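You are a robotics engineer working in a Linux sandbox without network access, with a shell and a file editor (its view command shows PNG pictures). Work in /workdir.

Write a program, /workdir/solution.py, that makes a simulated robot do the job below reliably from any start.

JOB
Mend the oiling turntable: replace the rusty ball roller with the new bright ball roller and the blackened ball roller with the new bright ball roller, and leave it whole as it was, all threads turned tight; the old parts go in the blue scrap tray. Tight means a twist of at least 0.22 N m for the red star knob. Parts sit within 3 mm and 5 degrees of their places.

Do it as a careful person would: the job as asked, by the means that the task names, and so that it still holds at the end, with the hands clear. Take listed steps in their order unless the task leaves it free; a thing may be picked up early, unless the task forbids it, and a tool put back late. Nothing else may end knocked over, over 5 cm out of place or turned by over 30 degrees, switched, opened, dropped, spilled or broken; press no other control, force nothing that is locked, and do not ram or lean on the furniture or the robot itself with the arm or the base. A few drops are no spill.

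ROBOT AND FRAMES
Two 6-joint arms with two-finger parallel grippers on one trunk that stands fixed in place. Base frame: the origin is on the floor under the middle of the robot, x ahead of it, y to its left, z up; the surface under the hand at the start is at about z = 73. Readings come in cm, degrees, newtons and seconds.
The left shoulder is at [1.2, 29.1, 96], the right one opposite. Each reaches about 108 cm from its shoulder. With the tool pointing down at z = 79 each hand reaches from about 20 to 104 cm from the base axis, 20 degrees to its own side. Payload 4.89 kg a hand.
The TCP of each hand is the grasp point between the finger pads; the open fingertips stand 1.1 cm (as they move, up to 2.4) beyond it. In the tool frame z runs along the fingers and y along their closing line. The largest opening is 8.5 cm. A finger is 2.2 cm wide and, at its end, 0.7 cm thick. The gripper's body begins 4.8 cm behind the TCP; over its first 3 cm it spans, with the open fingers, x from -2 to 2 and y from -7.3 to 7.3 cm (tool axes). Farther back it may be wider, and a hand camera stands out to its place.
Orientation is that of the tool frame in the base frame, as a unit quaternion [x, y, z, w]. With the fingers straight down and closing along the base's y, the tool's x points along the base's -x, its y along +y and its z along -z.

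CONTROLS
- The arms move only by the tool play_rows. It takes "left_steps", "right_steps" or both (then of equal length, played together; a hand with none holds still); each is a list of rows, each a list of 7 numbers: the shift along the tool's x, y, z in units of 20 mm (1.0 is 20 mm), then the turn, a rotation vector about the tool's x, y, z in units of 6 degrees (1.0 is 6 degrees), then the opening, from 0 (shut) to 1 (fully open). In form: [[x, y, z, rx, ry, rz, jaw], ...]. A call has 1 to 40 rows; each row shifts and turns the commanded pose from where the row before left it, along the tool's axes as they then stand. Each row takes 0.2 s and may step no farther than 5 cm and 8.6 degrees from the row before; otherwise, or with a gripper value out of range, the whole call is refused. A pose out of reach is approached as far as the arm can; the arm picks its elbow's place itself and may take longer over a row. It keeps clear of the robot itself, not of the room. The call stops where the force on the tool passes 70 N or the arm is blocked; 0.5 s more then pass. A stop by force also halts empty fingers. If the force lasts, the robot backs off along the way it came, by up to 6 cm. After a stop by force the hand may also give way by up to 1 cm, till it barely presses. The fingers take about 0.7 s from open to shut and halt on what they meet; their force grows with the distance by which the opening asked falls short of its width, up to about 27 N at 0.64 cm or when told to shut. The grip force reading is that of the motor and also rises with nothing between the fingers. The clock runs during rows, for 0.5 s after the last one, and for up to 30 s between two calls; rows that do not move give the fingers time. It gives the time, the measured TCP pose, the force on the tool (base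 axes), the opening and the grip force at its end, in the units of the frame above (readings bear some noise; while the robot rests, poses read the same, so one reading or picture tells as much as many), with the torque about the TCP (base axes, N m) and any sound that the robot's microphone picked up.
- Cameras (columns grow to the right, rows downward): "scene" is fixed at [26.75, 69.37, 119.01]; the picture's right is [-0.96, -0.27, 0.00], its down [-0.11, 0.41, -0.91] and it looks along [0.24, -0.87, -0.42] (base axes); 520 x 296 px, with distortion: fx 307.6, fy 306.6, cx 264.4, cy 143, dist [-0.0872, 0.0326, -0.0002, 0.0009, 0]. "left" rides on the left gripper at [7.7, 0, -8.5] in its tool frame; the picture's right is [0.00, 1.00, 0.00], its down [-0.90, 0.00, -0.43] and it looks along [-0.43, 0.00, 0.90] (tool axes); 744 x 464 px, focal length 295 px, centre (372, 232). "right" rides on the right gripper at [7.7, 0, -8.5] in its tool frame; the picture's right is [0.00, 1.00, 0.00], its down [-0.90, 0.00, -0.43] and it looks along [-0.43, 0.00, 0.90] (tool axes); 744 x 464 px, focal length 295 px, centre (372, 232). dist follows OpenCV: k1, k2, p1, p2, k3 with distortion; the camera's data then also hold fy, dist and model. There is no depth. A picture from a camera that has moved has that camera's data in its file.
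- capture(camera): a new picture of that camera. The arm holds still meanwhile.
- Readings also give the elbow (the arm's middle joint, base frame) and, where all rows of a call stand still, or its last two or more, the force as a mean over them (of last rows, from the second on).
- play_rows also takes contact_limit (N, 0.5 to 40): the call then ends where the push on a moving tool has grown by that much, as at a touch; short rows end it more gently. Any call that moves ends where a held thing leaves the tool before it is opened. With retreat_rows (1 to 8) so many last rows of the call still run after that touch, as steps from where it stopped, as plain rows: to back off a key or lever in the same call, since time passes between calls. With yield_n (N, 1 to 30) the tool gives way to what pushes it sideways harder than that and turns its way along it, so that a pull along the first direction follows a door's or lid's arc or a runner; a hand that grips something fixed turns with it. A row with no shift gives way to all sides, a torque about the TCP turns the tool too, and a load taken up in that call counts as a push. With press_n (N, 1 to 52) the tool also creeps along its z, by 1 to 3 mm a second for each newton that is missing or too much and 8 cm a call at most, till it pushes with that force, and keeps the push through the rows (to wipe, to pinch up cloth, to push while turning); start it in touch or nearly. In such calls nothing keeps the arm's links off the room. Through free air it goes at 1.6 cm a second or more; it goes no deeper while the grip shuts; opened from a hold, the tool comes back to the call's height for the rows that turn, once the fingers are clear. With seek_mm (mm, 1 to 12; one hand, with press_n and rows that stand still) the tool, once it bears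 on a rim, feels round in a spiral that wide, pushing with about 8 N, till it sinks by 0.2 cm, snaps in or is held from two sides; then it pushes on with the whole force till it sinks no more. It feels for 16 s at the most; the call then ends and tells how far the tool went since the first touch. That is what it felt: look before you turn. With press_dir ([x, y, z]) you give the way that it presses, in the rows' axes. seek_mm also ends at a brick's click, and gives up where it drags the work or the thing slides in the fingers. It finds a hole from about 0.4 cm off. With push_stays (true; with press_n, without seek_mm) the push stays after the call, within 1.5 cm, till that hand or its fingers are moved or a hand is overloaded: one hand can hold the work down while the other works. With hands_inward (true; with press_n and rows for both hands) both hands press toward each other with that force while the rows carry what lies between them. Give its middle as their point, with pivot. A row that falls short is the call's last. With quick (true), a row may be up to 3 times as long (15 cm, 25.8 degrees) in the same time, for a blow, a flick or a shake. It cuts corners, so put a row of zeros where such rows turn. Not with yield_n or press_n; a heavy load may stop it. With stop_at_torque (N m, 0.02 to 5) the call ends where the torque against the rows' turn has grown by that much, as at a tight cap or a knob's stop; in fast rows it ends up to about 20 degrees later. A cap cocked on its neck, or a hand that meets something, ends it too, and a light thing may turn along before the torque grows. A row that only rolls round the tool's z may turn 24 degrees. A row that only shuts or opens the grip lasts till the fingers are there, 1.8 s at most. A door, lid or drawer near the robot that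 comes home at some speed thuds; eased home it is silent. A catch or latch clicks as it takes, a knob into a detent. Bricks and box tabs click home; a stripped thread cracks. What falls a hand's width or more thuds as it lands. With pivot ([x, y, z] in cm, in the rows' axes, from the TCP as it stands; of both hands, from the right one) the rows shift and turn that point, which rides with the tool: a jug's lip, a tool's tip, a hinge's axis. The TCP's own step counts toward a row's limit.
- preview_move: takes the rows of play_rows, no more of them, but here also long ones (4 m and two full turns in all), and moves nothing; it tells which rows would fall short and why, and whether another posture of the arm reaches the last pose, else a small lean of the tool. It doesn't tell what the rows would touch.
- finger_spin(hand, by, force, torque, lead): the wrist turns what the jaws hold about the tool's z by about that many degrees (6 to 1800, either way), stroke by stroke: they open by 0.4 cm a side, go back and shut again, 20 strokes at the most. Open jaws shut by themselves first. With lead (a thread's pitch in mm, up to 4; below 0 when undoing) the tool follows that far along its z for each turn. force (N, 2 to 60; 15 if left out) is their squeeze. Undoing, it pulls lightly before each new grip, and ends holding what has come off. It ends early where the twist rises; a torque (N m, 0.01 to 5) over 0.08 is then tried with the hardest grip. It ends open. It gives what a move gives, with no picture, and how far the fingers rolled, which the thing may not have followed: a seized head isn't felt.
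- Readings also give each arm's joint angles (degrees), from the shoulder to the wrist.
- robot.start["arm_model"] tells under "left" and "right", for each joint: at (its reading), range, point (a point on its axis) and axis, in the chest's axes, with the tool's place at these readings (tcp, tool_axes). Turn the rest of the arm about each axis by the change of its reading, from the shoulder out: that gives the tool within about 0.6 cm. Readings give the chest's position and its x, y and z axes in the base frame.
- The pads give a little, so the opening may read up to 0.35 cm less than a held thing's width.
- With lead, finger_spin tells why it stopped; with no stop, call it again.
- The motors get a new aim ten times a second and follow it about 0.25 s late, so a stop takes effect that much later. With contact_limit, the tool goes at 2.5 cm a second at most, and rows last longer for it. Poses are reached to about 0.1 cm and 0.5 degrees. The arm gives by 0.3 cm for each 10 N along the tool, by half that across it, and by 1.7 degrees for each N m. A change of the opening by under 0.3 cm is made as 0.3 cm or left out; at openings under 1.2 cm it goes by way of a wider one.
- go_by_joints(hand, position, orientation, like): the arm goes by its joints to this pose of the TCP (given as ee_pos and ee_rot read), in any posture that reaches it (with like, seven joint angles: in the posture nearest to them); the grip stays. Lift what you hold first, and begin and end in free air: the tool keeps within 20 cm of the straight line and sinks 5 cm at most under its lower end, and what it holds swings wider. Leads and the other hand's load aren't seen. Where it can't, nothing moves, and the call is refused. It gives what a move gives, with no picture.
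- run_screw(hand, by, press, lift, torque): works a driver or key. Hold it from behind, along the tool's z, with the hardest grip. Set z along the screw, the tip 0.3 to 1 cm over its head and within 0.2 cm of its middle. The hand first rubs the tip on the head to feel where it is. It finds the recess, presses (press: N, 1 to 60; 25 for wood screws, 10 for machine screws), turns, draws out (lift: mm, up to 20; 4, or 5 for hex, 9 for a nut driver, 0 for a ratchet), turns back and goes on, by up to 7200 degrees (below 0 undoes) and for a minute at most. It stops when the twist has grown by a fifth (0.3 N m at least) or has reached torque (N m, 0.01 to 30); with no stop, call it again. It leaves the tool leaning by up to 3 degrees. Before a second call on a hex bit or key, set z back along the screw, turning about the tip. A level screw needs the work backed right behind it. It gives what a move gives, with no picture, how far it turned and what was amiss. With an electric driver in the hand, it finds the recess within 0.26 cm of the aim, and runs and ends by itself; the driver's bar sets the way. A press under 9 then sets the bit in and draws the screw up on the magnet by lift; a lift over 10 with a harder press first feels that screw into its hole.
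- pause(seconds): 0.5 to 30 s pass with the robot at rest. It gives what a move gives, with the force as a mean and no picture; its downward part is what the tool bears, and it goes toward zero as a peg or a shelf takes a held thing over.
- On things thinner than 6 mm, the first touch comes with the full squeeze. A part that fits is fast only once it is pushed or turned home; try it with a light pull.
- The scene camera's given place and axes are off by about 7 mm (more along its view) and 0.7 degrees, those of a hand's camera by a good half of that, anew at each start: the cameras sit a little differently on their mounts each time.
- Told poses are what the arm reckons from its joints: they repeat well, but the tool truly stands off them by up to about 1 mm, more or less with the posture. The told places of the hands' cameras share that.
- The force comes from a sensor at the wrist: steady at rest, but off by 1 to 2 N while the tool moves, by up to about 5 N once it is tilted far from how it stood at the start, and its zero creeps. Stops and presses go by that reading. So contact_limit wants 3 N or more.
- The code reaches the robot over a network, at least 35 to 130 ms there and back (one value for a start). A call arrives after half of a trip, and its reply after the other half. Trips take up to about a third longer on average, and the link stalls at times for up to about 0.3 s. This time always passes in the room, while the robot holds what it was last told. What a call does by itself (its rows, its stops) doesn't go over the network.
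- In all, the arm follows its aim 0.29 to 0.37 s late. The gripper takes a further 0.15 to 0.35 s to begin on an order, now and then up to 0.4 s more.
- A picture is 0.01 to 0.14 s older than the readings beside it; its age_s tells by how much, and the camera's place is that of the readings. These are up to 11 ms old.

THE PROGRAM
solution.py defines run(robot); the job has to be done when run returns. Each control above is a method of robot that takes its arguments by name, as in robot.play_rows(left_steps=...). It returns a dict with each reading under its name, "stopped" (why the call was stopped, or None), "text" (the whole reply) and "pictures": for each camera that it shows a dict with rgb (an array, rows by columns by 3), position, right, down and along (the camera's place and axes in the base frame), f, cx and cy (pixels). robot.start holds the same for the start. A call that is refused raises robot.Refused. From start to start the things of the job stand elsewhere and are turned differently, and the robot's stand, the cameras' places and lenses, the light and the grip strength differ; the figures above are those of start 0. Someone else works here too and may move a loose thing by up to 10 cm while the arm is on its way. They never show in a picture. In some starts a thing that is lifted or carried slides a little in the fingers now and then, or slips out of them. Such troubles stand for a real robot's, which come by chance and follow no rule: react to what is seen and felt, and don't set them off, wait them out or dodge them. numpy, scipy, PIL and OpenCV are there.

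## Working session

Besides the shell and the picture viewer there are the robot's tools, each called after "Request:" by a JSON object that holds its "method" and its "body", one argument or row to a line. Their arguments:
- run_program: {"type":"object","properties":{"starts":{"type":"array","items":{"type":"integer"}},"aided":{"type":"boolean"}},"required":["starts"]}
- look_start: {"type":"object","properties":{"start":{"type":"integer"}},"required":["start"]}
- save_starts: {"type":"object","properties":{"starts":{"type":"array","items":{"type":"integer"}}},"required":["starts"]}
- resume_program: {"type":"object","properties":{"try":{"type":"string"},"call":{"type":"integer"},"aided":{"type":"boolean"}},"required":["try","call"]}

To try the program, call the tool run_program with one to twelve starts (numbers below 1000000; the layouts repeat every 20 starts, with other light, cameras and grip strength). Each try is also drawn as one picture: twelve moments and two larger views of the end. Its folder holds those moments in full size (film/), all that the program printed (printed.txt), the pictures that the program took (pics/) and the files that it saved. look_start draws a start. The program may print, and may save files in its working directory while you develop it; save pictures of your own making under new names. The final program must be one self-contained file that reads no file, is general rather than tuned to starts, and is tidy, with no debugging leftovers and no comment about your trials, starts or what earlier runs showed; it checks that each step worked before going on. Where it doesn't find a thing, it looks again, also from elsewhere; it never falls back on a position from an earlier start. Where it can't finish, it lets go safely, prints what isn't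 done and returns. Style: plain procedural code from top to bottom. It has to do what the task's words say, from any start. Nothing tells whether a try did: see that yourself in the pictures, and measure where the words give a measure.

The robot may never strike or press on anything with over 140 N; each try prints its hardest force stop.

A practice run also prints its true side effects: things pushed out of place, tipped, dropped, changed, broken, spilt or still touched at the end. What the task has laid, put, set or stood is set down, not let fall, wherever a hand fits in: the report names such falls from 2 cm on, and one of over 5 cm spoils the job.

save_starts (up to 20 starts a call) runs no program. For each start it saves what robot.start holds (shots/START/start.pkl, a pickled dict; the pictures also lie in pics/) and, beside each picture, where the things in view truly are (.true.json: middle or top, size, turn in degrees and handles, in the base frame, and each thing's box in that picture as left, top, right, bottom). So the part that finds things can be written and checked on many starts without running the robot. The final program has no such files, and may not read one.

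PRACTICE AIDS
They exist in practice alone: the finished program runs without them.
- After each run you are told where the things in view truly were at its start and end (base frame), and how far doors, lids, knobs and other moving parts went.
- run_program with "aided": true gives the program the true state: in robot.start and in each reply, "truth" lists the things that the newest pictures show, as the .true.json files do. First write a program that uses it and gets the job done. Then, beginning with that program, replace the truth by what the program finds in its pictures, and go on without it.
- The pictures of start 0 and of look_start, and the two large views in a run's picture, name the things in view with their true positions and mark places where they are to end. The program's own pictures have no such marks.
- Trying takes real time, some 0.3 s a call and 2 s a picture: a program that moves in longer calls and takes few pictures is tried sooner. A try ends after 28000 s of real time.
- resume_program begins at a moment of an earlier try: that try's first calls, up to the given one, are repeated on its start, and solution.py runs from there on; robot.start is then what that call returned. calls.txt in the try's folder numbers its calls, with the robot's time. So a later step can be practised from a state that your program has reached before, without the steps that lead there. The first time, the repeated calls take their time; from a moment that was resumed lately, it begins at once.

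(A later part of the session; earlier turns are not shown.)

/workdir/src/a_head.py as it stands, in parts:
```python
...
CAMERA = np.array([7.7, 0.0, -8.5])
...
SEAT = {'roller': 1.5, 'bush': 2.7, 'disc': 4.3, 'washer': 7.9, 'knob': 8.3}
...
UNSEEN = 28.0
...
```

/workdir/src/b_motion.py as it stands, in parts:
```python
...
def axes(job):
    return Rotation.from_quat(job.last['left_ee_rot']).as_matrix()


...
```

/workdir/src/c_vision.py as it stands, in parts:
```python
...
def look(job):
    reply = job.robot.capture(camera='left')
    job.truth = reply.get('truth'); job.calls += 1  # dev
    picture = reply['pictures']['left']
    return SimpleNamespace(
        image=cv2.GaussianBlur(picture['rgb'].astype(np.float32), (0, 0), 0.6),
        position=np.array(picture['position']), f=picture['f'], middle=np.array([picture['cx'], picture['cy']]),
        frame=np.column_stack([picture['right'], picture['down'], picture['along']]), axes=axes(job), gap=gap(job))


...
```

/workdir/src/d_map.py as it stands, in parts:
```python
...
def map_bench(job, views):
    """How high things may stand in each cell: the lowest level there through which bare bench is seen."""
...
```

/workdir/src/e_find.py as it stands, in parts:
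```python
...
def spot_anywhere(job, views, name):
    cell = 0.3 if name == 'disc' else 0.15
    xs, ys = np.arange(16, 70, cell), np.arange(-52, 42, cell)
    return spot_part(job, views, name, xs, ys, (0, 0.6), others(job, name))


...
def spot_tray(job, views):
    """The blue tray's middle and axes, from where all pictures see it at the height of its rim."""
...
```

```bash
cd /workdir; grep -n "" runs/014_start23/log.txt | sed -n '/#27[0-9] /,/#29[0-9] closed/p' | cut -c1-250; for s in 1 22 23 24 25; do echo == $s; grep "HOLD" runs/014_start$s/log.txt | sed 's/offset.*at/at/' | cut -c8-190; done
```

```text
142: 355.0 #272    measure (10.0, 2.63) [55.71 -9.03 -0.  ] moved [ 0.  0. -0.] score 0.75 share 0.7
143: 355.0 #272    pocket [ 61.57 -12.52   1.5 ] score 0.12 {'steel': 0, 'rust': 0, 'soot': 71} [-0.14  0.37  0.02]
144: 355.0 #272    pocket [60.83 -4.54  1.5 ] score 0.57 {'steel': 180, 'rust': 0, 'soot': 0} [-0.   -0.01 -0.  ]
145: 355.0 #272    pocket [53.01 -2.77  1.5 ] score 0.7 {'steel': 169, 'rust': 0, 'soot': 11} [ 0.21 -0.03 -0.01]
146: 355.0 #272    pocket [48.91 -9.66  1.5 ] score 0.82 {'steel': 180, 'rust': 0, 'soot': 0} [ 0.32 -0.04 -0.01]
147: 355.0 #272    pocket [ 54.2  -15.69   1.5 ] score 0.78 {'steel': 180, 'rust': 0, 'soot': 0} [ 0.28 -0.04 -0.01]
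148: 355.0 #272 BASE [55.71 -9.03 -0.  ] -30.75 [None, 'steel', 'steel', 'steel', 'steel'] T [55.7, -9.1, 77.6] y-85.0 t0
149: 359.2 #276    spot second new roller [ 31.9 -35.8   0. ] score 0.84
150: 359.2 #276 FOUND second new roller [ 31.96 -35.82  -0.1 ] share 0.96 T [32.0, -35.9, 74.4] y171.0 t0
151: 359.2 #277 attitude second new roller -150 0.0 room 2.37
152: 364.9 #281    measure (1.4, 2.22) [ 32.66 -35.9   -0.1 ] moved [ 0.7  -0.08  0.  ] score 0.03 share 0.0
153: 364.9 #281 MISHAP a part is not where it was last seen p [ 31.94 -35.85   7.19] F [0.2, -0.3, 0.5] Tz 0.01 gap 4.4 gf 0.0 J7 -87.9 
154: 371.9 #287    spot second new roller [ 32.92 -33.9   -0.1 ] score 0.05
155: 375.1 #291    spot second new roller [ 27.92 -42.5    0.  ] score 0.81
156: 379.7 #295    spot second new roller [ 27.94 -42.48   0.  ] score 0.81
157: 379.7 #295 FOUND second new roller [ 27.94 -42.5   -0.06] share 0.92 T [28.0, -42.6, 74.4] y170.0 t0
158: 379.7 #296 attitude second new roller 0 0.0 room 0.1
159: 383.4 #299    measure (1.4, 2.22) [ 27.98 -42.52  -0.06] moved [ 0.04 -0.01 -0.  ] score 0.82 share 0.88
160: 387.6 #302 closed second new roller p [ 28.04 -42.51   3.77] F [0.0, 0.0, 2.2] Tz 0.0 gap 2.75 gf 32.5 J7 66.5 
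161: 387.6 #303 HOLD second new roller score 0.63 fixed [ 0.02  0.01 -0.  ] 0.7 loose [-0.09  0.01  0.16] -0.21 0.7 offset [0.07 0.02 3.83] at [ 27.96 -42.51  -0.06] T [28.0, -42.5, 74.4] y170.0 t0
162: 395.9 #305 carried second new roller p [ 61.51 -12.37  16.46] F [-0.2, -0.6, -0.8] Tz 0.01 gap 2.75 gf 32.8 J7 34.4 
163: 395.9 #306 attitude second new roller 10 0.0 room 1.78
164: 398.8 #309 HOLD second new roller score 0.63 fixed [-0.04 -0.01  0.  ] 0.8 loose [-0.19 -0.01  0.1 ] -1.66 0.86 offset [0.09 0.03 3.83] at [ 61.65 -12.49   7.52] T [61.7, -12.5, 82.0] y-180.0 t0
165: 398.8 #309    measure (1.16, 1.2) [ 61.5  -12.55   1.5 ] moved [-0.06 -0.02 -0.  ] score 0.97 share 0.88
166: 403.7 #311 fit second new roller nudge [0. 0. 0.] high -0.02 p [ 61.59 -12.54   5.31] F [0.2, -0.2, 0.4] Tz 0.01 gap 2.75 gf 33.1 J7 44.3 stopped in row 13 (left hand): the force on the tool changed by as muc
167: 405.0 #312 let go second new roller [ 61.53 -12.52   1.48] p [ 61.59 -12.54   5.31] F [-0.2, -0.5, 0.4] Tz 0.01 gap 4.16 gf 0.1 J7 44.3 
168: 410.2 #317    spot second new roller [ 61.45 -12.52   1.48] score 0.79
169: 410.2 #317 FOUND second new roller [ 61.5  -12.49   1.42] share 0.91 T [61.6, -12.5, 75.9] y-180.0 t0
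170: 410.2 #317 ===== put back the disc real 772
171: 413.9 #321    spot disc [52.46 12.88 -0.07] score 0.54
172: 413.9 #321 FOUND disc [52.46 12.87 -0.1 ] share 0.86 T [52.5, 12.8, 76.5] y-85.0 t0
173: 417.8 #325    measure (10.0, 2.63) [55.7  -9.04 -0.  ] moved [-0.01 -0.   -0.  ] score 0.73 share 0.68
174: 417.8 #325    pocket [ 61.56 -12.52   1.5 ] score 0.58 {'steel': 180, 'rust': 0, 'soot': 0} [ 0.11 -0.02 -0.01]
175: 417.8 #325    pocket [60.82 -4.54  1.5 ] score 0.6 {'steel': 180, 'rust': 0, 'soot': 0} [-0.03 -0.   -0.  ]
176: 417.8 #325    pocket [53.   -2.77  1.5 ] score 0.7 {'steel': 166, 'rust': 0, 'soot': 14} [ 0.19 -0.03 -0.01]
177: 417.8 #325    pocket [48.9  -9.66  1.5 ] score 0.81 {'steel': 180, 'rust': 0, 'soot': 0} [ 0.31 -0.04 -0.01]
178: 417.8 #325    pocket [ 54.19 -15.69   1.5 ] score 0.74 {'steel': 180, 'rust': 0, 'soot': 0} [ 0.25 -0.04 -0.01]
179: 417.8 #325 BASE [55.7  -9.04 -0.  ] -30.75 ['steel', 'steel', 'steel', 'steel', 'steel'] T [55.7, -9.1, 77.6] y-85.0 t0
180: 417.8 #326 attitude disc 30 0.0 room 1.58
181: 421.7 #329    measure (9.5, 1.14) [52.46 12.86 -0.09] moved [-0.   -0.01  0.  ] score 0.62 share 0.57
182: 426.7 #332 closed disc p [52.48 12.86  3.48] F [-0.4, 0.3, -0.2] Tz -0.01 gap 4.29 gf 32.3 J7 47.7 
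183: 426.7 #333 HOLD disc score 0.43 fixed [ 0.02 -0.01 -0.  ] 0.27 loose [ 0.01  0.03 -0.09] -0.26 0.61 offset [-0.    0.02  3.57] at [52.45 12.85 -0.09] T [52.5, 12.9, 76.5] y-84.0 t0
184: 432.6 #335 carried disc p [55.65 -9.06 15.29] F [0.2, 0.3, -3.8] Tz 0.0 gap 4.29 gf 32.0 J7 65.1 
185: 433.5 #337 HOLD disc score 0.51 fixed [-0.    0.04 -0.  ] 0.33 loose [ 0.    0.1  -0.11] -0.44 0.52 offset [0.02 0.02 3.57] at [55.61 -9.02 11.72] T [55.6, -9.1, 88.3] y-84.0 t0
186: 433.5 #337 bush [ 0.   -0.04  0.  ] 0.89 T [55.7, -9.1, 85.7] y-87.0 t0
187: 433.5 #337    measure (1.3, 5.2) [55.64 -9.04 10.07] moved [ 0.03 -0.02  0.  ] score 0.86 share 0.7
188: 437.0 #340 bush [ 0.   -0.04  0.  ] 0.89 T [55.7, -9.1, 84.1] y-87.0 t0
189: 437.0 #340    measure (1.3, 5.2) [55.73 -9.06  8.47] moved [ 0.04 -0.02  0.  ] score 0.86 share 0.64
190: 442.2 #341 disc down -0.06 p [55.7  -9.08  7.81] F [-0.3, -0.2, -1.1] Tz 0.0 gap 4.29 gf 32.3 J7 65.0 stopped in row 21 (left hand): the force on the tool changed by as muc
191: 443.5 #342 let go disc [55.65 -9.04  4.24] p [55.7  -9.08  7.81] F [0.1, -0.3, 0.3] Tz 0.01 gap 5.83 gf 0.0 J7 65.0 
192: 448.3 #347    spot disc [55.65 -9.04  4.24] score 0.42
193: 448.3 #347 FOUND disc [55.64 -9.08  4.26] share 0.86 T [55.7, -9.1, 80.8] y-78.0 t0
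194: 448.3 #347 ===== put back the washer real 854
195: 451.9 #351    spot washer [ 40.77 -16.39  -0.08] score 0.94
196: 451.9 #351 FOUND washer [ 40.8  -16.4   -0.12] share 1.0 T [40.8, -16.4, 73.2] y-74.0 t0
197: 451.9 #352 attitude washer 10 0.0 room 1.22
198: 455.1 #355    measure (1.68, 0.4) [ 40.81 -16.37  -0.12] moved [0.02 0.03 0.  ] score 0.93 share 1.0
199: 461.7 #359 closed washer p [ 40.8  -16.4    2.43] F [0.0, -0.4, -0.2] Tz 0.0 gap 3.37 gf 33.3 J7 57.5 
200: 461.7 #360 HOLD washer score 0.88 fixed [ 0.09 -0.01  0.  ] 0.86 loose [-0.06  0.    0.19] -2.46 0.84 offset [-0.03  0.03  2.41] at [ 40.73 -16.4    0.02] T [40.8, -16.4, 73.2] y-73.0 t0
201: 467.2 #362 carried washer p [55.7  -9.04 14.72] F [-0.1, -0.3, -0.5] Tz 0.02 gap 3.37 gf 32.4 J7 44.8 
202: 467.2 #363 attitude washer 0 0.0 room 2.07
203: 469.6 #366 HOLD washer score 0.78 fixed [ 0.01 -0.    0.  ] 0.64 loose [-0.19  0.02  0.22] -3.08 0.64 offset [0.05 0.02 2.41] at [55.64 -9.02 13.72] T [55.7, -9.0, 86.9] y-83.0 t0
204: 469.6 #366    measure (1.3, 5.2) [55.69 -9.1   2.7 ] moved [-0.01 -0.06 -0.  ] score 0.7 share 0.65
205: 473.1 #368 fit washer nudge [0. 0. 0.] high 1.21 p [55.78 -9.16 11.52] F [0.1, -0.4, -0.5] Tz 0.01 gap 3.37 gf 32.7 J7 34.8 stopped in row 6 (left hand): the force on the tool changed by as much
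206: 478.4 #371 fit washer nudge [-0.12  0.    0.  ] high 0.05 p [55.68 -9.12 10.36] F [0.2, 0.0, 0.9] Tz 0.02 gap 3.37 gf 32.8 J7 35.4 stopped in row 14 (left hand): the force on the tool changed by as muc
207: 479.7 #372 let go washer [55.62 -9.09  7.95] p [55.68 -9.12 10.36] F [0.3, 0.1, 0.2] Tz 0.02 gap 4.75 gf 0.1 J7 35.4 
208: 484.3 #377    spot washer [55.62 -9.01  7.95] score 0.64
209: 484.3 #377 FOUND washer [55.63 -9.06  7.91] share 0.59 T [55.7, -9.1, 81.1] y-83.0 t0
210: 484.3 #377 ===== screw the knob tight real 926
211: 487.9 #381    spot knob [ 55.61 -26.45  -0.03] score 0.97
212: 487.9 #381 FOUND knob [ 55.62 -26.47  -0.05] share 0.96 T [55.7, -26.5, 74.0] y-70.0 t0
213: 487.9 #382 attitude knob 0 0.0 room 3.33
214: 490.8 #385    measure (0.43, 2.1) [ 55.62 -26.48  -0.05] moved [ 0.   -0.01  0.  ] score 0.97 share 0.92
215: 495.5 #388 closed knob p [ 55.6  -26.54   2.62] F [0.2, 0.1, 0.7] Tz 0.02 gap 3.85 gf 32.9 J7 45.1 
216: 495.5 #389 HOLD knob score 0.96 fixed [-0.03 -0.03 -0.  ] 0.9 loose [ 0.24 -0.03 -0.21] 2.21 0.9 offset [-0.04  0.05  2.66] at [ 55.65 -26.52  -0.05] T [55.7, -26.5, 74.1] y-70.0 t1
217: 500.6 #391 carried knob p [55.76 -9.08 12.83] F [0.1, -0.6, -0.5] Tz 0.01 gap 3.85 gf 32.2 J7 35.0 
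218: 500.6 #392 attitude knob 0 0.0 room 3.28
219: 503.2 #395 HOLD knob score 0.94 fixed [ 0.07  0.03 -0.  ] 1.0 loose [0.05 0.03 0.02] -0.13 1.0 offset [-0.07  0.01  2.66] at [55.6  -9.14 13.62] T [55.6, -9.2, 87.7] y-71.0 t1
220: 503.2 #395    measure (1.68, 0.4) [55.61 -9.06  7.9 ] moved [-0.08  0.04  0.  ] score 0.65 share 0.64
221: 506.1 #398 HOLD knob score 0.94 fixed [-0.08 -0.05 -0.  ] 0.92 loose [ 0.01 -0.05 -0.08] 0.49 0.92 offset [0.   0.04 2.66] at [55.52 -9.11 13.61] T [55.6, -9.1, 87.7] y55.0 t1
222: 509.8 #400 knob on -0.18 p [55.75 -9.11 11.69] F [2.5, 0.1, -0.5] Tz 0.02 gap 3.81 gf 32.0 J7 159.9 stopped in row 8 (left hand): the force on the tool changed by as much
223: 513.7 #401 knob turned p [55.76 -9.11 11.59] F [3.1, -0.3, 3.4] Tz 0.04 gap 3.81 gf 32.6 J7 -160.0 
224: 514.8 #402 pull True p [55.76 -9.12 11.59] F [0.8, 0.1, 0.6] Tz 0.05 gap 3.81 gf 31.9 J7 -160.3 stopped in row 3 (left hand): the force on the tool changed by as much
225: 519.6 #405    measure (0.43, 2.1) [55.7  -9.04  8.92] moved [0.1  0.02 0.  ] score 0.94 share 0.92
226: 522.1 #407 closed knob p [55.71 -9.11 11.62] F [0.3, -0.1, 0.1] Tz 0.01 gap 3.87 gf 32.9 J7 160.1 
227: 525.6 #408 run down 8.92 False p [55.71 -9.09 11.5 ] F [0.0, -0.1, 2.6] Tz 0.05 gap 3.87 gf 32.9 J7 -160.2 
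228: 530.4 #411    measure (0.43, 2.1) [55.7  -9.04  8.81] moved [-0.01  0.    0.  ] score 0.94 share 0.98
229: 533.2 #413 closed knob p [55.7  -9.07 11.47] F [-1.1, -1.2, 0.2] Tz 0.02 gap 3.92 gf 33.0 J7 159.9 
230: 536.7 #414 run down 8.81 False p [55.68 -9.08 11.34] F [-1.2, -2.2, 0.0] Tz 0.03 gap 3.92 gf 32.7 J7 -160.1 
231: 541.6 #417    measure (0.43, 2.1) [55.69 -9.03  8.7 ] moved [-0.01  0.01  0.  ] score 0.95 share 0.98
232: 544.1 #419 closed knob p [55.7  -9.04 11.4 ] F [-0.1, 0.1, -0.3] Tz 0.0 gap 3.96 gf 32.7 J7 159.9 
233: 547.6 #420 run down 8.7 False p [55.68 -9.07 11.3 ] F [-0.7, -2.7, 2.7] Tz 0.05 gap 3.96 gf 32.6 J7 -160.4 
234: 552.7 #423    measure (0.43, 2.1) [55.72 -9.02  8.59] moved [0.03 0.01 0.  ] score 0.94 share 0.88
235: 555.6 #425 closed knob p [55.67 -9.02 11.26] F [-1.4, -2.9, -0.2] Tz 0.02 gap 3.96 gf 32.4 J7 159.8 
236: 559.0 #426 run down 8.59 False p [55.64 -9.07 11.14] F [-2.5, -4.6, 1.4] Tz 0.04 gap 3.96 gf 32.8 J7 -160.5 
237: 564.6 #429    measure (0.43, 2.1) [55.71 -9.04  8.48] moved [-0.   -0.03  0.  ] score 0.94 share 1.0
238: 567.5 #431 closed knob p [55.66 -9.02 11.1 ] F [-2.9, 1.3, 0.3] Tz 0.0 gap 4.0 gf 32.4 J7 160.7 
239: 577.8 #432 run down 8.48 False p [55.65 -9.08 10.86] F [-5.1, 0.7, 16.3] Tz 0.05 gap 4.0 gf 32.7 J7 -158.5 
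240: 583.0 #435    measure (0.43, 2.1) [55.68 -9.06  8.37] moved [-0.03 -0.01 -0.  ] score 0.91 share 0.82
241: 585.3 #437 closed knob p [55.7  -9.09 11.06] F [2.9, -1.9, -0.5] Tz 0.0 gap 3.96 gf 32.2 J7 159.7 
242: 595.8 #438 run down 8.37 True p [55.73 -9.09 10.58] F [0.6, 0.6, 1.1] Tz -0.07 gap 3.81 gf 32.9 J7 -83.9 stopped in row 32 (left hand): the torque grew by the amount asked; th
243: 599.1 #441    measure (0.43, 2.1) [55.7  -9.07  8.3 ] moved [ 0.02 -0.01 -0.  ] score 0.91 share 0.88
244: 601.6 #443 closed knob p [55.74 -9.08 10.91] F [0.2, -0.2, -0.3] Tz 0.0 gap 3.81 gf 32.8 J7 59.9 
245: 610.7 #449 twists 0.0 [0.   0.08 0.07 0.09 0.09 0.  ] p [55.75 -9.09 10.89] F [-3.6, 3.3, 16.7] Tz 0.0 gap 3.81 gf 32.5 J7 45.1 
246: 614.4 #453    measure (0.43, 2.1) [55.72 -9.08  8.3 ] moved [ 0.01 -0.01 -0.  ] score 0.91 share 0.92
247: 617.2 #455 closed knob p [55.71 -9.1  11.06] F [0.0, 0.3, -0.4] Tz 0.01 gap 3.96 gf 33.0 J7 60.1 
248: 621.7 #458 twists 0.01 [0.   0.1  0.02] p [55.73 -9.08 10.83] F [-0.8, 1.3, 14.9] Tz 0.03 gap 3.92 gf 31.0 J7 54.2 
249: 625.5 #462    measure (0.43, 2.1) [55.72 -9.07  8.3 ] moved [-0.    0.01 -0.  ] score 0.9 share 1.0
250: 628.8 #464 closed knob p [55.76 -9.09 10.94] F [0.4, -0.5, -0.4] Tz -0.02 gap 3.96 gf 32.7 J7 60.1 
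251: 648.1 #477 twists 0.0 [0.   0.04 0.01 0.08 0.1  0.14 0.1  0.2  0.21 0.27 0.29 0.27 0.41] p [55.82 -9.14 10.5 ] F [-2.1, 2.1, 16.9] Tz 0.41 gap 3.81 gf 28.5 J7 25.1 
252: 657.3 #485    spot knob [55.68 -9.06  8.3 ] score 0.97
253: 657.3 #485 FOUND knob [55.7  -9.08  8.32] share 0.95 T [55.8, -9.1, 82.4] y27.0 t0
254: 658.9 #486 END real 1357
== 1
#110 HOLD knob score 0.99 fixed [-0.12  0.01 -0.  ] 0.48 loose [ 0.41 -0.01 -0.75] -0.64 1.0 at [ 41.74 -34.11  10.25] T [41.8, -34.1, 84.4] y-93.0 t0
#131 HOLD washer score 0.59 fixed [-0.07 -0.03  0.  ] 0.59 loose [-0.2  -0.06  0.17] -0.4 0.59 at [ 49.11 -18.53   7.9 ] T [49.2, -18.6, 81.2] y-80.0 t0
#138 HOLD washer score 0.95 fixed [-0.02  0.   -0.  ] 0.86 loose [-0.01  0.   -0.02] -1.15 0.88 at [37.17 -6.78 10.08] T [37.3, -6.8, 83.4] y110.0 t1
#160 HOLD disc score 0.48 fixed [ 0.01 -0.03 -0.  ] 0.51 loose [ 0.01 -0.02 -0.04] -0.19 0.65 at [ 49.06 -18.5    4.27] T [49.1, -18.5, 80.8] y-80.0 t0
#163 HOLD disc score 0.48 fixed [ 0.03  0.01 -0.  ] 0.49 loose [ 0.02  0.01 -0.08] -0.87 0.66 at [50.42  4.01 11.87] T [50.5, 4.0, 88.5] y-80.0 t1
#191 HOLD rusty roller score 0.77 fixed [ 0.   -0.08 -0.  ] 0.9 loose [-0.19 -0.08  0.18] -1.72 0.92 at [ 42.34 -19.74   1.53] T [42.4, -19.7, 75.9] y-80.0 t0
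#197 HOLD rusty roller score 0.82 fixed [ 0.05  0.03 -0.  ] 0.89 loose [-0.13  0.03  0.15] -1.9 0.94 at [32.79 10.3   5.35] T [32.9, 10.2, 79.8] y-150.0 t1
#223 HOLD first new roller score 0.65 fixed [-0.03  0.04  0.  ] 0.72 loose [-0.22  0.04  0.18] -1.64 0.74 at [ 27.95 -27.58   0.6 ] T [28.0, -27.6, 75.0] y-87.0 t0
#230 HOLD first new roller score 0.56 fixed [0.04 0.01 0.  ] 0.75 loose [-0.23  0.01  0.22] -2.75 0.75 at [ 42.35 -19.65   7.52] T [42.4, -19.7, 81.9] y-127.0 t0
#255 HOLD blackened roller score 0.72 fixed [0.03 0.02 0.  ] 0.76 loose [-0.12  0.02  0.14] -1.33 0.8 at [ 55.14 -21.47   1.48] T [55.3, -21.5, 75.9] y-80.0 t0
#261 HOLD blackened roller score 0.73 fixed [-0.06  0.01  0.  ] 0.79 loose [-0.23  0.01  0.15] -1.53 0.81 at [30.97 14.19 10.36] T [31.0, 14.2, 84.8] y-170.0 t0
#287 HOLD second new roller score 0.61 fixed [ 0.01 -0.07  0.  ] 0.71 loose [-0.12 -0.07  0.11] -1.4 0.71 at [ 34.28 -38.7   -0.1 ] T [34.4, -38.7, 74.4] y-47.0 t0
#294 HOLD second new roller score 0.59 fixed [-0.01 -0.01 -0.  ] 0.74 loose [-0.1  -0.01  0.07] -1.15 0.76 at [ 55.22 -21.5    7.52] T [55.3, -21.5, 82.0] y23.0 t1
#319 HOLD disc score 0.44 fixed [ 0.01 -0.13 -0.  ] 0.34 loose [ 0.01 -0.09 -0.1 ] -0.25 0.62 at [50.45  3.83 -0.08] T [50.5, 3.9, 76.5] y-80.0 t0
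#323 HOLD disc score 0.55 fixed [-0.02  0.05 -0.  ] 0.5 loose [-0.02  0.04 -0.06] -0.45 0.69 at [ 49.03 -18.6   11.78] T [49.1, -18.6, 88.4] y-80.0 t0
#348 HOLD washer score 0.98 fixed [ 0.05 -0.05  0.  ] 0.92 loose [-0.04 -0.04  0.12] -0.84 0.95 at [37.25 -6.76 -0.02] T [37.3, -6.8, 73.2] y111.0 t0
#355 HOLD washer score 0.78 fixed [-0.02 -0.06 -0.  ] 0.6 loose [-0.21 -0.04  0.25] -0.94 0.69 at [ 49.05 -18.52  13.76] T [49.1, -18.5, 87.0] y-78.0 t0
#376 HOLD knob score 0.97 fixed [-0.01 -0.05 -0.  ] 0.62 loose [ 0.53 -0.06 -0.75] -0.29 0.88 at [ 41.6  -34.07  -0.12] T [41.6, -34.1, 74.1] y-93.0 t1
#383 HOLD knob score 0.96 fixed [ 0.02 -0.06 -0.  ] 0.9 loose [ 0.45 -0.07 -0.41] 3.26 1.0 at [ 49.1  -18.57  13.64] T [49.1, -18.5, 87.8] y-53.0 t1
#386 HOLD knob score 0.95 fixed [ 0.05  0.09 -0.  ] 1.0 loose [ 0.26  0.09 -0.2 ] 1.32 1.0 at [ 49.04 -18.5   13.61] T [49.1, -18.5, 87.8] y64.0 t1
== 22
#108 HOLD knob score 0.98 fixed [-0.02  0.03  0.  ] 0.92 loose [ 0.36  0.04 -0.45] 0.71 0.98 at [44.86  2.02 10.25] T [44.9, 2.0, 84.4] y-98.0 t0
#129 HOLD washer score 0.59 fixed [-0.02 -0.    0.  ] 0.57 loose [-0.16  0.03  0.2 ] -3.17 0.65 at [ 52.35 -13.68   7.94] T [52.4, -13.7, 81.1] y-81.0 t0
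#136 HOLD washer score 0.67 fixed [ 0.07  0.08 -0.  ] 0.52 loose [-0.1   0.05  0.23] -3.57 0.57 at [54.37  4.47 12.21] T [54.5, 4.4, 85.4] y-81.0 t0
#156 HOLD disc score 0.5 fixed [ 0.01  0.04 -0.  ] 0.6 loose [ 0.01  0.04 -0.01] -0.2 0.61 at [ 52.34 -13.61   4.31] T [52.4, -13.7, 80.8] y-81.0 t0
#159 HOLD disc score 0.5 fixed [-0.05  0.04  0.  ] 0.46 loose [-0.05  0.04 -0.02] -0.38 0.49 at [56.45 25.26 11.99] T [56.4, 25.2, 88.5] y-81.0 t1
#187 HOLD rusty roller score 0.74 fixed [-0.03  0.03 -0.  ] 0.86 loose [-0.09  0.03  0.02] -1.04 0.85 at [ 45.69 -14.66   1.41] T [45.7, -14.7, 75.9] y-81.0 t0
#193 HOLD rusty roller score 0.81 fixed [ 0.06 -0.05 -0.  ] 0.91 loose [ 0.04 -0.05  0.02] -0.28 0.9 at [42.   14.06  5.36] T [42.0, 14.1, 79.9] y-151.0 t1
#219 HOLD first new roller score 0.62 fixed [-0.02 -0.    0.  ] 0.66 loose [-0.54 -0.01  0.46] -4.28 0.74 at [ 31.77 -23.62   0.62] T [31.7, -23.7, 75.0] y-98.0 t0
#225 HOLD first new roller score 0.57 fixed [ 0.01 -0.02  0.  ] 0.66 loose [-0.38 -0.03  0.31] -3.8 0.79 at [ 45.62 -14.75   7.52] T [45.6, -14.8, 81.9] y-98.0 t0
#250 HOLD blackened roller score 0.75 fixed [ 0.01  0.03 -0.  ] 0.69 loose [-0.23  0.03  0.26] -1.49 0.8 at [ 58.37 -16.78   1.5 ] T [58.4, -16.8, 75.9] y-81.0 t0
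#256 HOLD blackened roller score 0.74 fixed [ 0.01 -0.03  0.  ] 0.68 loose [-0.3  -0.04  0.34] -1.62 0.82 at [40.7  18.28 10.02] T [40.8, 18.2, 84.5] y-151.0 t1
#282 HOLD second new roller score 0.53 fixed [-0.01  0.03 -0.  ] 0.72 loose [-0.31  0.03  0.25] -2.93 0.75 at [ 32.49 -18.1    0.6 ] T [32.5, -18.2, 75.0] y-98.0 t0
#289 HOLD second new roller score 0.49 fixed [ 0.04  0.07 -0.  ] 0.64 loose [-0.39  0.06  0.38] -4.0 0.72 at [ 58.31 -16.77   7.43] T [58.4, -16.8, 81.8] y172.0 t0
#313 HOLD disc score 0.47 fixed [ 0.03  0.08 -0.  ] 0.49 loose [ 0.03  0.08 -0.03] -0.29 0.6 at [56.44 25.24 -0.03] T [56.5, 25.2, 76.5] y-82.0 t0
#317 HOLD disc score 0.57 fixed [ 0.03 -0.02 -0.  ] 0.37 loose [ 0.02 -0.04 -0.07] 0.03 0.61 at [ 52.08 -13.69  11.95] T [52.1, -13.8, 88.5] y-83.0 t0
#342 HOLD washer score 0.9 fixed [ 0.    0.05 -0.  ] 0.71 loose [-0.1   0.05  0.16] -3.41 0.82 at [54.43  4.36 -0.02] T [54.4, 4.3, 73.2] y-80.0 t0
#348 HOLD washer score 0.84 fixed [ 0.04 -0.02 -0.  ] 0.62 loose [-0.12 -0.01  0.2 ] -0.87 0.69 at [ 52.37 -13.74  13.68] T [52.4, -13.8, 86.9] y-81.0 t1
#371 HOLD knob score 0.98 fixed [-0.04 -0.01 -0.  ] 0.95 loose [ 0.18 -0.   -0.28] 0.03 1.0 at [44.85  2.01 -0.03] T [44.9, 2.0, 74.1] y-98.0 t1
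#378 HOLD knob score 0.98 fixed [ 0.02 -0.06 -0.  ] 0.98 loose [ 0.09 -0.06  0.01] 2.17 0.98 at [ 52.36 -13.72  13.65] T [52.3, -13.7, 87.8] y-58.0 t1
#381 HOLD knob score 0.92 fixed [ 0.03 -0.   -0.  ] 1.0 loose [ 0.21 -0.   -0.06] 3.59 1.0 at [ 52.36 -13.67  13.61] T [52.4, -13.7, 87.7] y62.0 t1
== 23
#107 HOLD knob score 0.97 fixed [0.05 0.02 0.  ] 0.9 loose [-0.05  0.03  0.13] 0.18 0.92 at [ 55.58 -26.39  10.26] T [55.6, -26.4, 84.3] y-70.0 t1
#127 HOLD washer score 0.57 fixed [-0.06  0.07  0.  ] 0.65 loose [-0.16  0.06  0.13] -1.39 0.7 at [55.73 -8.99  7.89] T [55.7, -9.0, 81.2] y-84.0 t1
#134 HOLD washer score 0.82 fixed [-0.02 -0.04  0.  ] 0.68 loose [-0.04 -0.03  0.02] -1.8 0.84 at [ 40.83 -16.46  12.3 ] T [40.8, -16.5, 85.6] y-74.0 t1
#155 HOLD disc score 0.48 fixed [ 0.03  0.09 -0.  ] 0.43 loose [ 0.02  0.1  -0.05] -0.28 0.63 at [55.63 -8.99  4.28] T [55.7, -9.0, 80.8] y-85.0 t0
#158 HOLD disc score 0.5 fixed [ 0.02 -0.   -0.  ] 0.46 loose [ 0.02 -0.01 -0.04] -0.66 0.62 at [52.49 12.86 11.79] T [52.5, 12.8, 88.3] y-85.0 t0
#188 HOLD rusty roller score 0.78 fixed [ 0.01  0.06 -0.  ] 0.9 loose [-0.12  0.06  0.11] -1.14 0.9 at [48.91 -9.64  1.5 ] T [49.0, -9.7, 75.9] y-84.0 t0
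#194 HOLD rusty roller score 0.82 fixed [ 0.09 -0.08  0.  ] 0.91 loose [-0.02 -0.08  0.1 ] -0.68 0.91 at [35.14  5.44  5.27] T [35.2, 5.4, 79.7] y-155.0 t0
#220 HOLD first new roller score 0.63 fixed [-0.02 -0.   -0.  ] 0.72 loose [-0.12 -0.    0.06] -1.15 0.78 at [ 38.84 -32.18   0.51] T [38.9, -32.2, 75.0] y-82.0 t0
#227 HOLD first new roller score 0.66 fixed [ 0.02  0.06 -0.  ] 0.79 loose [-0.13  0.06  0.11] -1.54 0.79 at [48.99 -9.64  7.46] T [49.0, -9.7, 81.9] y-42.0 t0
#253 HOLD blackened roller score 0.73 fixed [ 0.    0.04 -0.  ] 0.75 loose [-0.07  0.04  0.05] -0.71 0.74 at [ 61.55 -12.44   1.46] T [61.6, -12.5, 75.9] y-85.0 t0
#259 HOLD blackened roller score 0.8 fixed [ 0.05 -0.04 -0.  ] 0.82 loose [-0.11 -0.04  0.13] -1.45 0.9 at [33.86  9.61 10.36] T [33.9, 9.6, 84.8] y-165.0 t0
#303 HOLD second new roller score 0.63 fixed [ 0.02  0.01 -0.  ] 0.7 loose [-0.09  0.01  0.16] -0.21 0.7 at [ 27.96 -42.51  -0.06] T [28.0, -42.5, 74.4] y170.0 t0
#309 HOLD second new roller score 0.63 fixed [-0.04 -0.01  0.  ] 0.8 loose [-0.19 -0.01  0.1 ] -1.66 0.86 at [ 61.65 -12.49   7.52] T [61.7, -12.5, 82.0] y-180.0 t0
#333 HOLD disc score 0.43 fixed [ 0.02 -0.01 -0.  ] 0.27 loose [ 0.01  0.03 -0.09] -0.26 0.61 at [52.45 12.85 -0.09] T [52.5, 12.9, 76.5] y-84.0 t0
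#337 HOLD disc score 0.51 fixed [-0.    0.04 -0.  ] 0.33 loose [ 0.    0.1  -0.11] -0.44 0.52 at [55.61 -9.02 11.72] T [55.6, -9.1, 88.3] y-84.0 t0
#360 HOLD washer score 0.88 fixed [ 0.09 -0.01  0.  ] 0.86 loose [-0.06  0.    0.19] -2.46 0.84 at [ 40.73 -16.4    0.02] T [40.8, -16.4, 73.2] y-73.0 t0
#366 HOLD washer score 0.78 fixed [ 0.01 -0.    0.  ] 0.64 loose [-0.19  0.02  0.22] -3.08 0.64 at [55.64 -9.02 13.72] T [55.7, -9.0, 86.9] y-83.0 t0
#389 HOLD knob score 0.96 fixed [-0.03 -0.03 -0.  ] 0.9 loose [ 0.24 -0.03 -0.21] 2.21 0.9 at [ 55.65 -26.52  -0.05] T [55.7, -26.5, 74.1] y-70.0 t1
#395 HOLD knob score 0.94 fixed [ 0.07  0.03 -0.  ] 1.0 loose [0.05 0.03 0.02] -0.13 1.0 at [55.6  -9.14 13.62] T [55.6, -9.2, 87.7] y-71.0 t1
#398 HOLD knob score 0.94 fixed [-0.08 -0.05 -0.  ] 0.92 loose [ 0.01 -0.05 -0.08] 0.49 0.92 at [55.52 -9.11 13.61] T [55.6, -9.1, 87.7] y55.0 t1
== 24
#108 HOLD knob score 0.95 fixed [-0.03  0.02  0.  ] 0.98 loose [ 0.1   0.01 -0.1 ] 1.4 1.0 at [54.53 -7.19 12.35] T [54.5, -7.2, 86.4] y-55.0 t0
#128 HOLD washer score 0.54 fixed [-0.05  0.03  0.  ] 0.64 loose [-0.12  0.03  0.1 ] -1.72 0.71 at [ 54.62 -24.37   7.85] T [54.6, -24.4, 81.2] y-82.0 t0
#135 HOLD washer score 0.85 fixed [ 0.01 -0.06  0.  ] 0.6 loose [ 0.03 -0.06  0.02] -2.34 0.65 at [ 43.2  -11.55  10.2 ] T [43.3, -11.5, 83.5] y128.0 t0
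#156 HOLD disc score 0.47 fixed [-0.02  0.01 -0.  ] 0.38 loose [-0.01  0.03 -0.05] -0.23 0.59 at [ 54.56 -24.42   4.27] T [54.6, -24.4, 80.8] y-82.0 t0
#159 HOLD disc score 0.52 fixed [ 0.    0.02 -0.  ] 0.42 loose [-0.03  0.04 -0.03] 0.36 0.62 at [59.55 17.26 11.68] T [59.6, 17.2, 88.2] y-82.0 t1
#187 HOLD rusty roller score 0.82 fixed [-0.05  0.04  0.  ] 0.89 loose [-0.05  0.04 -0.05] -0.74 0.91 at [ 47.92 -25.27   1.37] T [47.8, -25.3, 75.9] y-82.0 t0
#193 HOLD rusty roller score 0.83 fixed [ 0.05  0.01 -0.  ] 0.94 loose [ 0.02  0.01 -0.01] -0.86 0.95 at [46.48  4.66  5.1 ] T [46.4, 4.6, 79.7] y-52.0 t1
#219 HOLD first new roller score 0.65 fixed [-0.01  0.07  0.  ] 0.76 loose [-0.05  0.07  0.01] -0.81 0.78 at [ 35.64 -27.89   0.5 ] T [35.6, -27.9, 75.0] y-80.0 t0
#226 HOLD first new roller score 0.71 fixed [-0.06  0.01  0.  ] 0.79 loose [-0.18  0.02  0.09] -1.27 0.81 at [ 47.74 -25.3    7.48] T [47.7, -25.3, 82.0] y-40.0 t0
#252 HOLD blackened roller score 0.75 fixed [-0.04  0.02  0.  ] 0.82 loose [-0.18  0.02  0.08] -1.75 0.89 at [ 60.61 -27.61   1.39] T [60.5, -27.6, 75.9] y-82.0 t0
#258 HOLD blackened roller score 0.79 fixed [ 0.02  0.01 -0.  ] 0.81 loose [-0.05  0.02  0.03] -1.13 0.79 at [42.79  2.22 10.23] T [42.8, 2.2, 84.8] y-52.0 t0
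#284 HOLD second new roller score 0.7 fixed [-0.02  0.01 -0.  ] 0.79 loose [-0.16  0.02  0.12] -1.2 0.78 at [ 36.19 -36.65  -0.08] T [36.2, -36.7, 74.4] y-95.0 t0
#291 HOLD second new roller score 0.64 fixed [-0.01 -0.02  0.  ] 0.76 loose [-0.16 -0.01  0.05] -2.25 0.79 at [ 60.65 -27.74   7.58] T [60.6, -27.8, 82.1] y-45.0 t0
#331 HOLD disc score 0.4 fixed [ 0.   -0.02 -0.  ] 0.28 loose [ 0.    0.02 -0.07] -0.22 0.63 at [59.68 17.17 -0.12] T [59.7, 17.2, 76.5] y-82.0 t0
#335 HOLD disc score 0.45 fixed [-0.04 -0.02 -0.  ] 0.27 loose [-0.05  0.02 -0.05] -0.38 0.41 at [ 54.73 -24.47  11.73] T [54.7, -24.5, 88.3] y-82.0 t0
#359 HOLD washer score 0.98 fixed [0.01 0.01 0.  ] 0.79 loose [-0.07  0.02  0.11] -0.9 0.82 at [ 43.33 -11.58  -0.01] T [43.3, -11.6, 73.2] y129.0 t0
#366 HOLD washer score 0.81 fixed [-0.05 -0.    0.  ] 0.57 loose [-0.22  0.03  0.2 ] -0.73 0.62 at [ 54.59 -24.36  13.73] T [54.6, -24.4, 86.9] y-61.0 t0
#386 HOLD knob score 0.95 fixed [-0.06  0.01  0.  ] 1.0 loose [-0.01  0.01  0.  ] 1.59 1.0 at [54.36 -7.15 -0.03] T [54.3, -7.2, 74.1] y-55.0 t1
#392 HOLD knob score 0.96 fixed [ 0.05 -0.06 -0.  ] 0.88 loose [ 0.29 -0.07 -0.16] 2.75 0.88 at [ 54.51 -24.37  13.73] T [54.5, -24.3, 87.8] y-56.0 t1
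#395 HOLD knob score 0.94 fixed [ 0.    0.04 -0.  ] 1.0 loose [ 0.14  0.04 -0.08] 1.69 1.0 at [ 54.49 -24.33  13.7 ] T [54.5, -24.3, 87.8] y60.0 t1
== 25
#108 HOLD knob score 0.96 fixed [-0.01  0.04 -0.  ] 0.92 loose [ 0.19  0.03 -0.16] 1.73 0.92 at [35.62 -2.77 12.35] T [35.6, -2.8, 86.5] y-61.0 t0
#128 HOLD washer score 0.59 fixed [-0.05  0.04  0.  ] 0.61 loose [-0.18  0.03  0.17] -2.34 0.74 at [ 50.8  -11.92   7.93] T [50.9, -12.0, 81.2] y-86.0 t0
#135 HOLD washer score 0.73 fixed [ 0.01  0.01 -0.  ] 0.66 loose [-0.14 -0.    0.19] -2.61 0.76 at [57.58 23.64 12.41] T [57.6, 23.6, 85.6] y-86.0 t0
#155 HOLD disc score 0.49 fixed [-0.02  0.04 -0.  ] 0.59 loose [-0.02  0.03 -0.02] -0.29 0.68 at [ 50.78 -11.93   4.29] T [50.8, -12.0, 80.8] y-86.0 t0
#158 HOLD disc score 0.56 fixed [ 0.04  0.02 -0.  ] 0.48 loose [ 0.04  0.03 -0.03] -0.18 0.63 at [46.75  9.6  11.85] T [46.8, 9.5, 88.4] y-85.0 t0
#186 HOLD rusty roller score 0.77 fixed [-0.03 -0.02 -0.  ] 0.94 loose [-0.1  -0.01  0.03] -1.1 0.94 at [ 44.03 -12.47   1.45] T [44.1, -12.5, 75.9] y-86.0 t0
#192 HOLD rusty roller score 0.76 fixed [ 0.02 -0.03 -0.  ] 0.88 loose [-0.08 -0.03  0.07] -1.06 0.89 at [35.54 24.96  7.93] T [35.6, 25.0, 82.4] y-143.0 t0
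#217 HOLD first new roller score 0.58 fixed [-0.02 -0.04  0.  ] 0.64 loose [ 0.05 -0.04  0.01] 1.47 0.69 at [ 34.42 -18.97  -0.1 ] T [34.4, -19.0, 74.4] y-9.0 t0
#223 HOLD first new roller score 0.56 fixed [-0.04  0.03 -0.  ] 0.74 loose [-0.09  0.03  0.03] -0.71 0.79 at [ 44.   -12.46   7.53] T [44.0, -12.5, 82.0] y-9.0 t1
#248 HOLD blackened roller score 0.77 fixed [-0.03  0.05  0.  ] 0.81 loose [-0.14  0.04  0.08] -1.28 0.82 at [ 56.6  -15.49   1.42] T [56.6, -15.5, 75.9] y-86.0 t0
#254 HOLD blackened roller score 0.75 fixed [ 0.02 -0.03 -0.  ] 0.84 loose [-0.11 -0.03  0.09] -1.41 0.82 at [33.68 28.95 10.09] T [33.7, 28.9, 84.5] y-156.0 t0
#279 HOLD second new roller score 0.62 fixed [-0.05 -0.    0.  ] 0.71 loose [-0.05 -0.    0.09] 1.2 0.75 at [ 34.69 -10.94   0.05] T [34.8, -11.0, 74.4] y-142.0 t0
#285 HOLD second new roller score 0.54 fixed [ 0.22 -0.03 -0.  ] 0.4 loose [-0.18 -0.    0.41] -1.69 0.78 at [ 56.4  -15.63   7.55] T [56.7, -15.6, 81.7] y-135.0 t0
#313 HOLD disc score 0.37 fixed [-0.01  0.01 -0.  ] 0.36 loose [-0.02  0.01 -0.07] -0.18 0.66 at [46.83  9.52 -0.07] T [46.9, 9.5, 76.5] y-85.0 t0
#317 HOLD disc score 0.51 fixed [-0.07  0.03 -0.  ] 0.27 loose [ 0.01  0.02 -0.05] -0.45 0.61 at [ 50.95 -12.05  11.96] T [50.9, -12.1, 88.5] y-86.0 t0
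#342 HOLD washer score 0.87 fixed [0.05 0.   0.  ] 0.78 loose [-0.07 -0.    0.16] -2.06 0.82 at [57.58 23.5  -0.02] T [57.7, 23.5, 73.2] y-85.0 t0
#348 HOLD washer score 0.82 fixed [-0.07 -0.02 -0.  ] 0.65 loose [-0.19  0.01  0.15] -0.56 0.7 at [ 50.83 -11.93  13.7 ] T [50.9, -11.9, 87.0] y-85.0 t0
#369 HOLD knob score 0.96 fixed [ 0.03 -0.03  0.  ] 0.88 loose [ 0.37 -0.05 -0.3 ] 2.36 0.85 at [35.47 -2.87 -0.01] T [35.5, -2.9, 74.1] y-61.0 t1
#375 HOLD knob score 0.97 fixed [ 0.03 -0.02 -0.  ] 0.85 loose [ 0.31 -0.03 -0.24] 2.09 0.85 at [ 50.77 -12.    13.75] T [50.9, -12.0, 87.8] y-61.0 t0
#378 HOLD knob score 0.93 fixed [-0.05  0.07 -0.  ] 1.0 loose [ 0.02  0.07 -0.07] 0.21 1.0 at [ 50.8  -11.97  13.64] T [50.9, -12.0, 87.7] y59.0 t0
```

```bash
cd /workdir; cat > dev/off.py <<'E'
import sys,glob,json,os,time,re
src=''.join(open(f).read() for f in sorted(glob.glob('/workdir/src/[a-x]_*.py')))
exec(src)
np.set_printoptions(suppress=True,linewidth=200)
def log(job,*w):
    if getattr(job,'verbose',True): print(*[np.round(x,2) if isinstance(x,(float,np.ndarray)) else x for x in w])
def true(job,name): return ''
CAMF=np.column_stack([[0,1,0],[-.9026,0,-.4305],[-.4305,0,.9026]])
def load(run,n,gap=8.5):
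    path=f'/workdir/runs/{run}/pics/{n:03d}_left.png'
    d=json.load(open(path.replace('.png','.json')))
    rgb=cv2.imread(path)[...,::-1].copy()
    frame=np.column_stack([d['right'],d['down'],d['along']])
    v=SimpleNamespace(rgb=rgb,image=cv2.GaussianBlur(rgb.astype(np.float32),(0,0),0.6),position=np.array(d['position']),f=d['f'],middle=np.array([d['cx'],d['cy']]),frame=frame,axes=frame@CAMF.T,gap=gap,n=n)
    v.tcp=v.position-v.axes@CAMERA
    return v
def numbers(run): return sorted(int(os.path.basename(p).split('_')[0]) for p in glob.glob(f'/workdir/runs/{run}/pics/*_left.png'))[1:]
def nums(s): return np.array([float(x) for x in s.split()])
def mkjob(run):
    L=open(f'/workdir/runs/{run}/log.txt').read()
    m=re.findall(r'mount \[(.*?)\] \[(.*?)\] stud \[(.*?)\].*bench (\S+)',L)[-1]
    g=re.search(r'grey \[(.*?)\]',L).group(1)
    return SimpleNamespace(mount=np.r_[nums(m[0]),nums(m[1])/100],stud=nums(m[2]),bench=float(m[3]),grey=nums(g),places={},held=None,sound=[],pocket_angle=0.0,cone_angle=0.0)
def survey_views(run): return [load(run,n) for n in numbers(run)[:7]]
def things(i):
    seen={}
    for c in ['scene','left','right']:
        for t in json.load(open(f'/workdir/shots/{i%20}/pics/000_{c}.true.json'))['things']:
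            seen[(t['name'],tuple(t.get('centre',t.get('top'))))]=t
    return list(seen.values())
def tile(ims,cols,scale=1):
    ims=[cv2.resize(i,None,fx=scale,fy=scale,interpolation=cv2.INTER_AREA if scale<1 else cv2.INTER_NEAREST) for i in ims]
    while len(ims)%cols: ims.append(ims[0]*0)
    return np.vstack([np.hstack(ims[i:i+cols]) for i in range(0,len(ims),cols)])
def draw_map(h):
    im=cv2.applyColorMap(np.uint8(np.clip(h,0,14)/14*255),cv2.COLORMAP_JET); im[h==0]=200; im[h>=UNSEEN]=0
    return im[::-1,::-1].copy()
def setup(run):
    job=mkjob(run); job.verbose=False; vs=survey_views(run)
    job.tray=spot_tray(job,vs)
    job.places.update({name: job.stud + [0, 0, SEAT[name]] for name in ('knob', 'washer', 'disc')})
    for name in ('first new roller','second new roller'): job.places[name]=spot_anywhere(job,vs,name)
    map_bench(job,vs); job.verbose=True
    return job,vs
E
cat > dev/t_map.py <<'E'
exec(open('/workdir/dev/off.py').read())
ims=[]
for run in sys.argv[1:]:
    job,vs=setup(run); ims.append(draw_map(job.heights))
cv2.imwrite('/workdir/dev/a.png',tile(ims,2,2))
E
time python3 dev/t_map.py 014_start0 014_start1 014_start22 014_start23 014_start24 014_start25; grep -A8 "#285 HOLD" runs/014_start25/log.txt | cut -c1-220
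```

```text
 379.8 #285 HOLD second new roller score 0.54 fixed [ 0.22 -0.03 -0.  ] 0.4 loose [-0.18 -0.    0.41] -1.69 0.78 offset [0.04 0.   3.69] at [ 56.4  -15.63   7.55] T [56.7, -15.6, 81.7] y-135.0 t0
 379.8 #285    measure (1.16, 1.2) [ 56.52 -15.6    1.5 ] moved [-0.06 -0.05 -0.  ] score 0.96 share 0.82
 383.0 #287 fit second new roller nudge [0. 0. 0.] high 1.34 p [ 56.71 -15.56   6.53] F [-0.4, 0.2, 0.2] Tz -0.01 gap 2.75 gf 28.9 J7 48.8 stopped in row 5 (left hand): the force on the tool changed by as much
 388.5 #291 fit second new roller nudge [-0.15  0.    0.  ] high 0.24 p [ 56.6  -15.53   5.43] F [-0.2, 0.4, 1.0] Tz -0.01 gap 2.75 gf 28.9 J7 48.3 stopped in row 12 (left hand): the force on the tool changed by as muc
 390.0 #292 let go second new roller [ 56.34 -15.59   1.74] p [ 56.6  -15.53   5.43] F [0.2, 0.3, 0.0] Tz 0.0 gap 4.16 gf 0.0 J7 48.3 
 395.1 #297    spot second new roller [ 56.58 -15.51   1.44] score 0.83
 395.1 #297 FOUND second new roller [ 56.54 -15.49   1.5 ] share 0.92 T [56.6, -15.5, 75.9] y-135.0 t0
 395.1 #297 ===== put back the disc real 739
 398.7 #301    spot disc [46.81  9.52 -0.08] score 0.57
real	0m28.921s
user	0m28.348s
sys	0m2.532s
```

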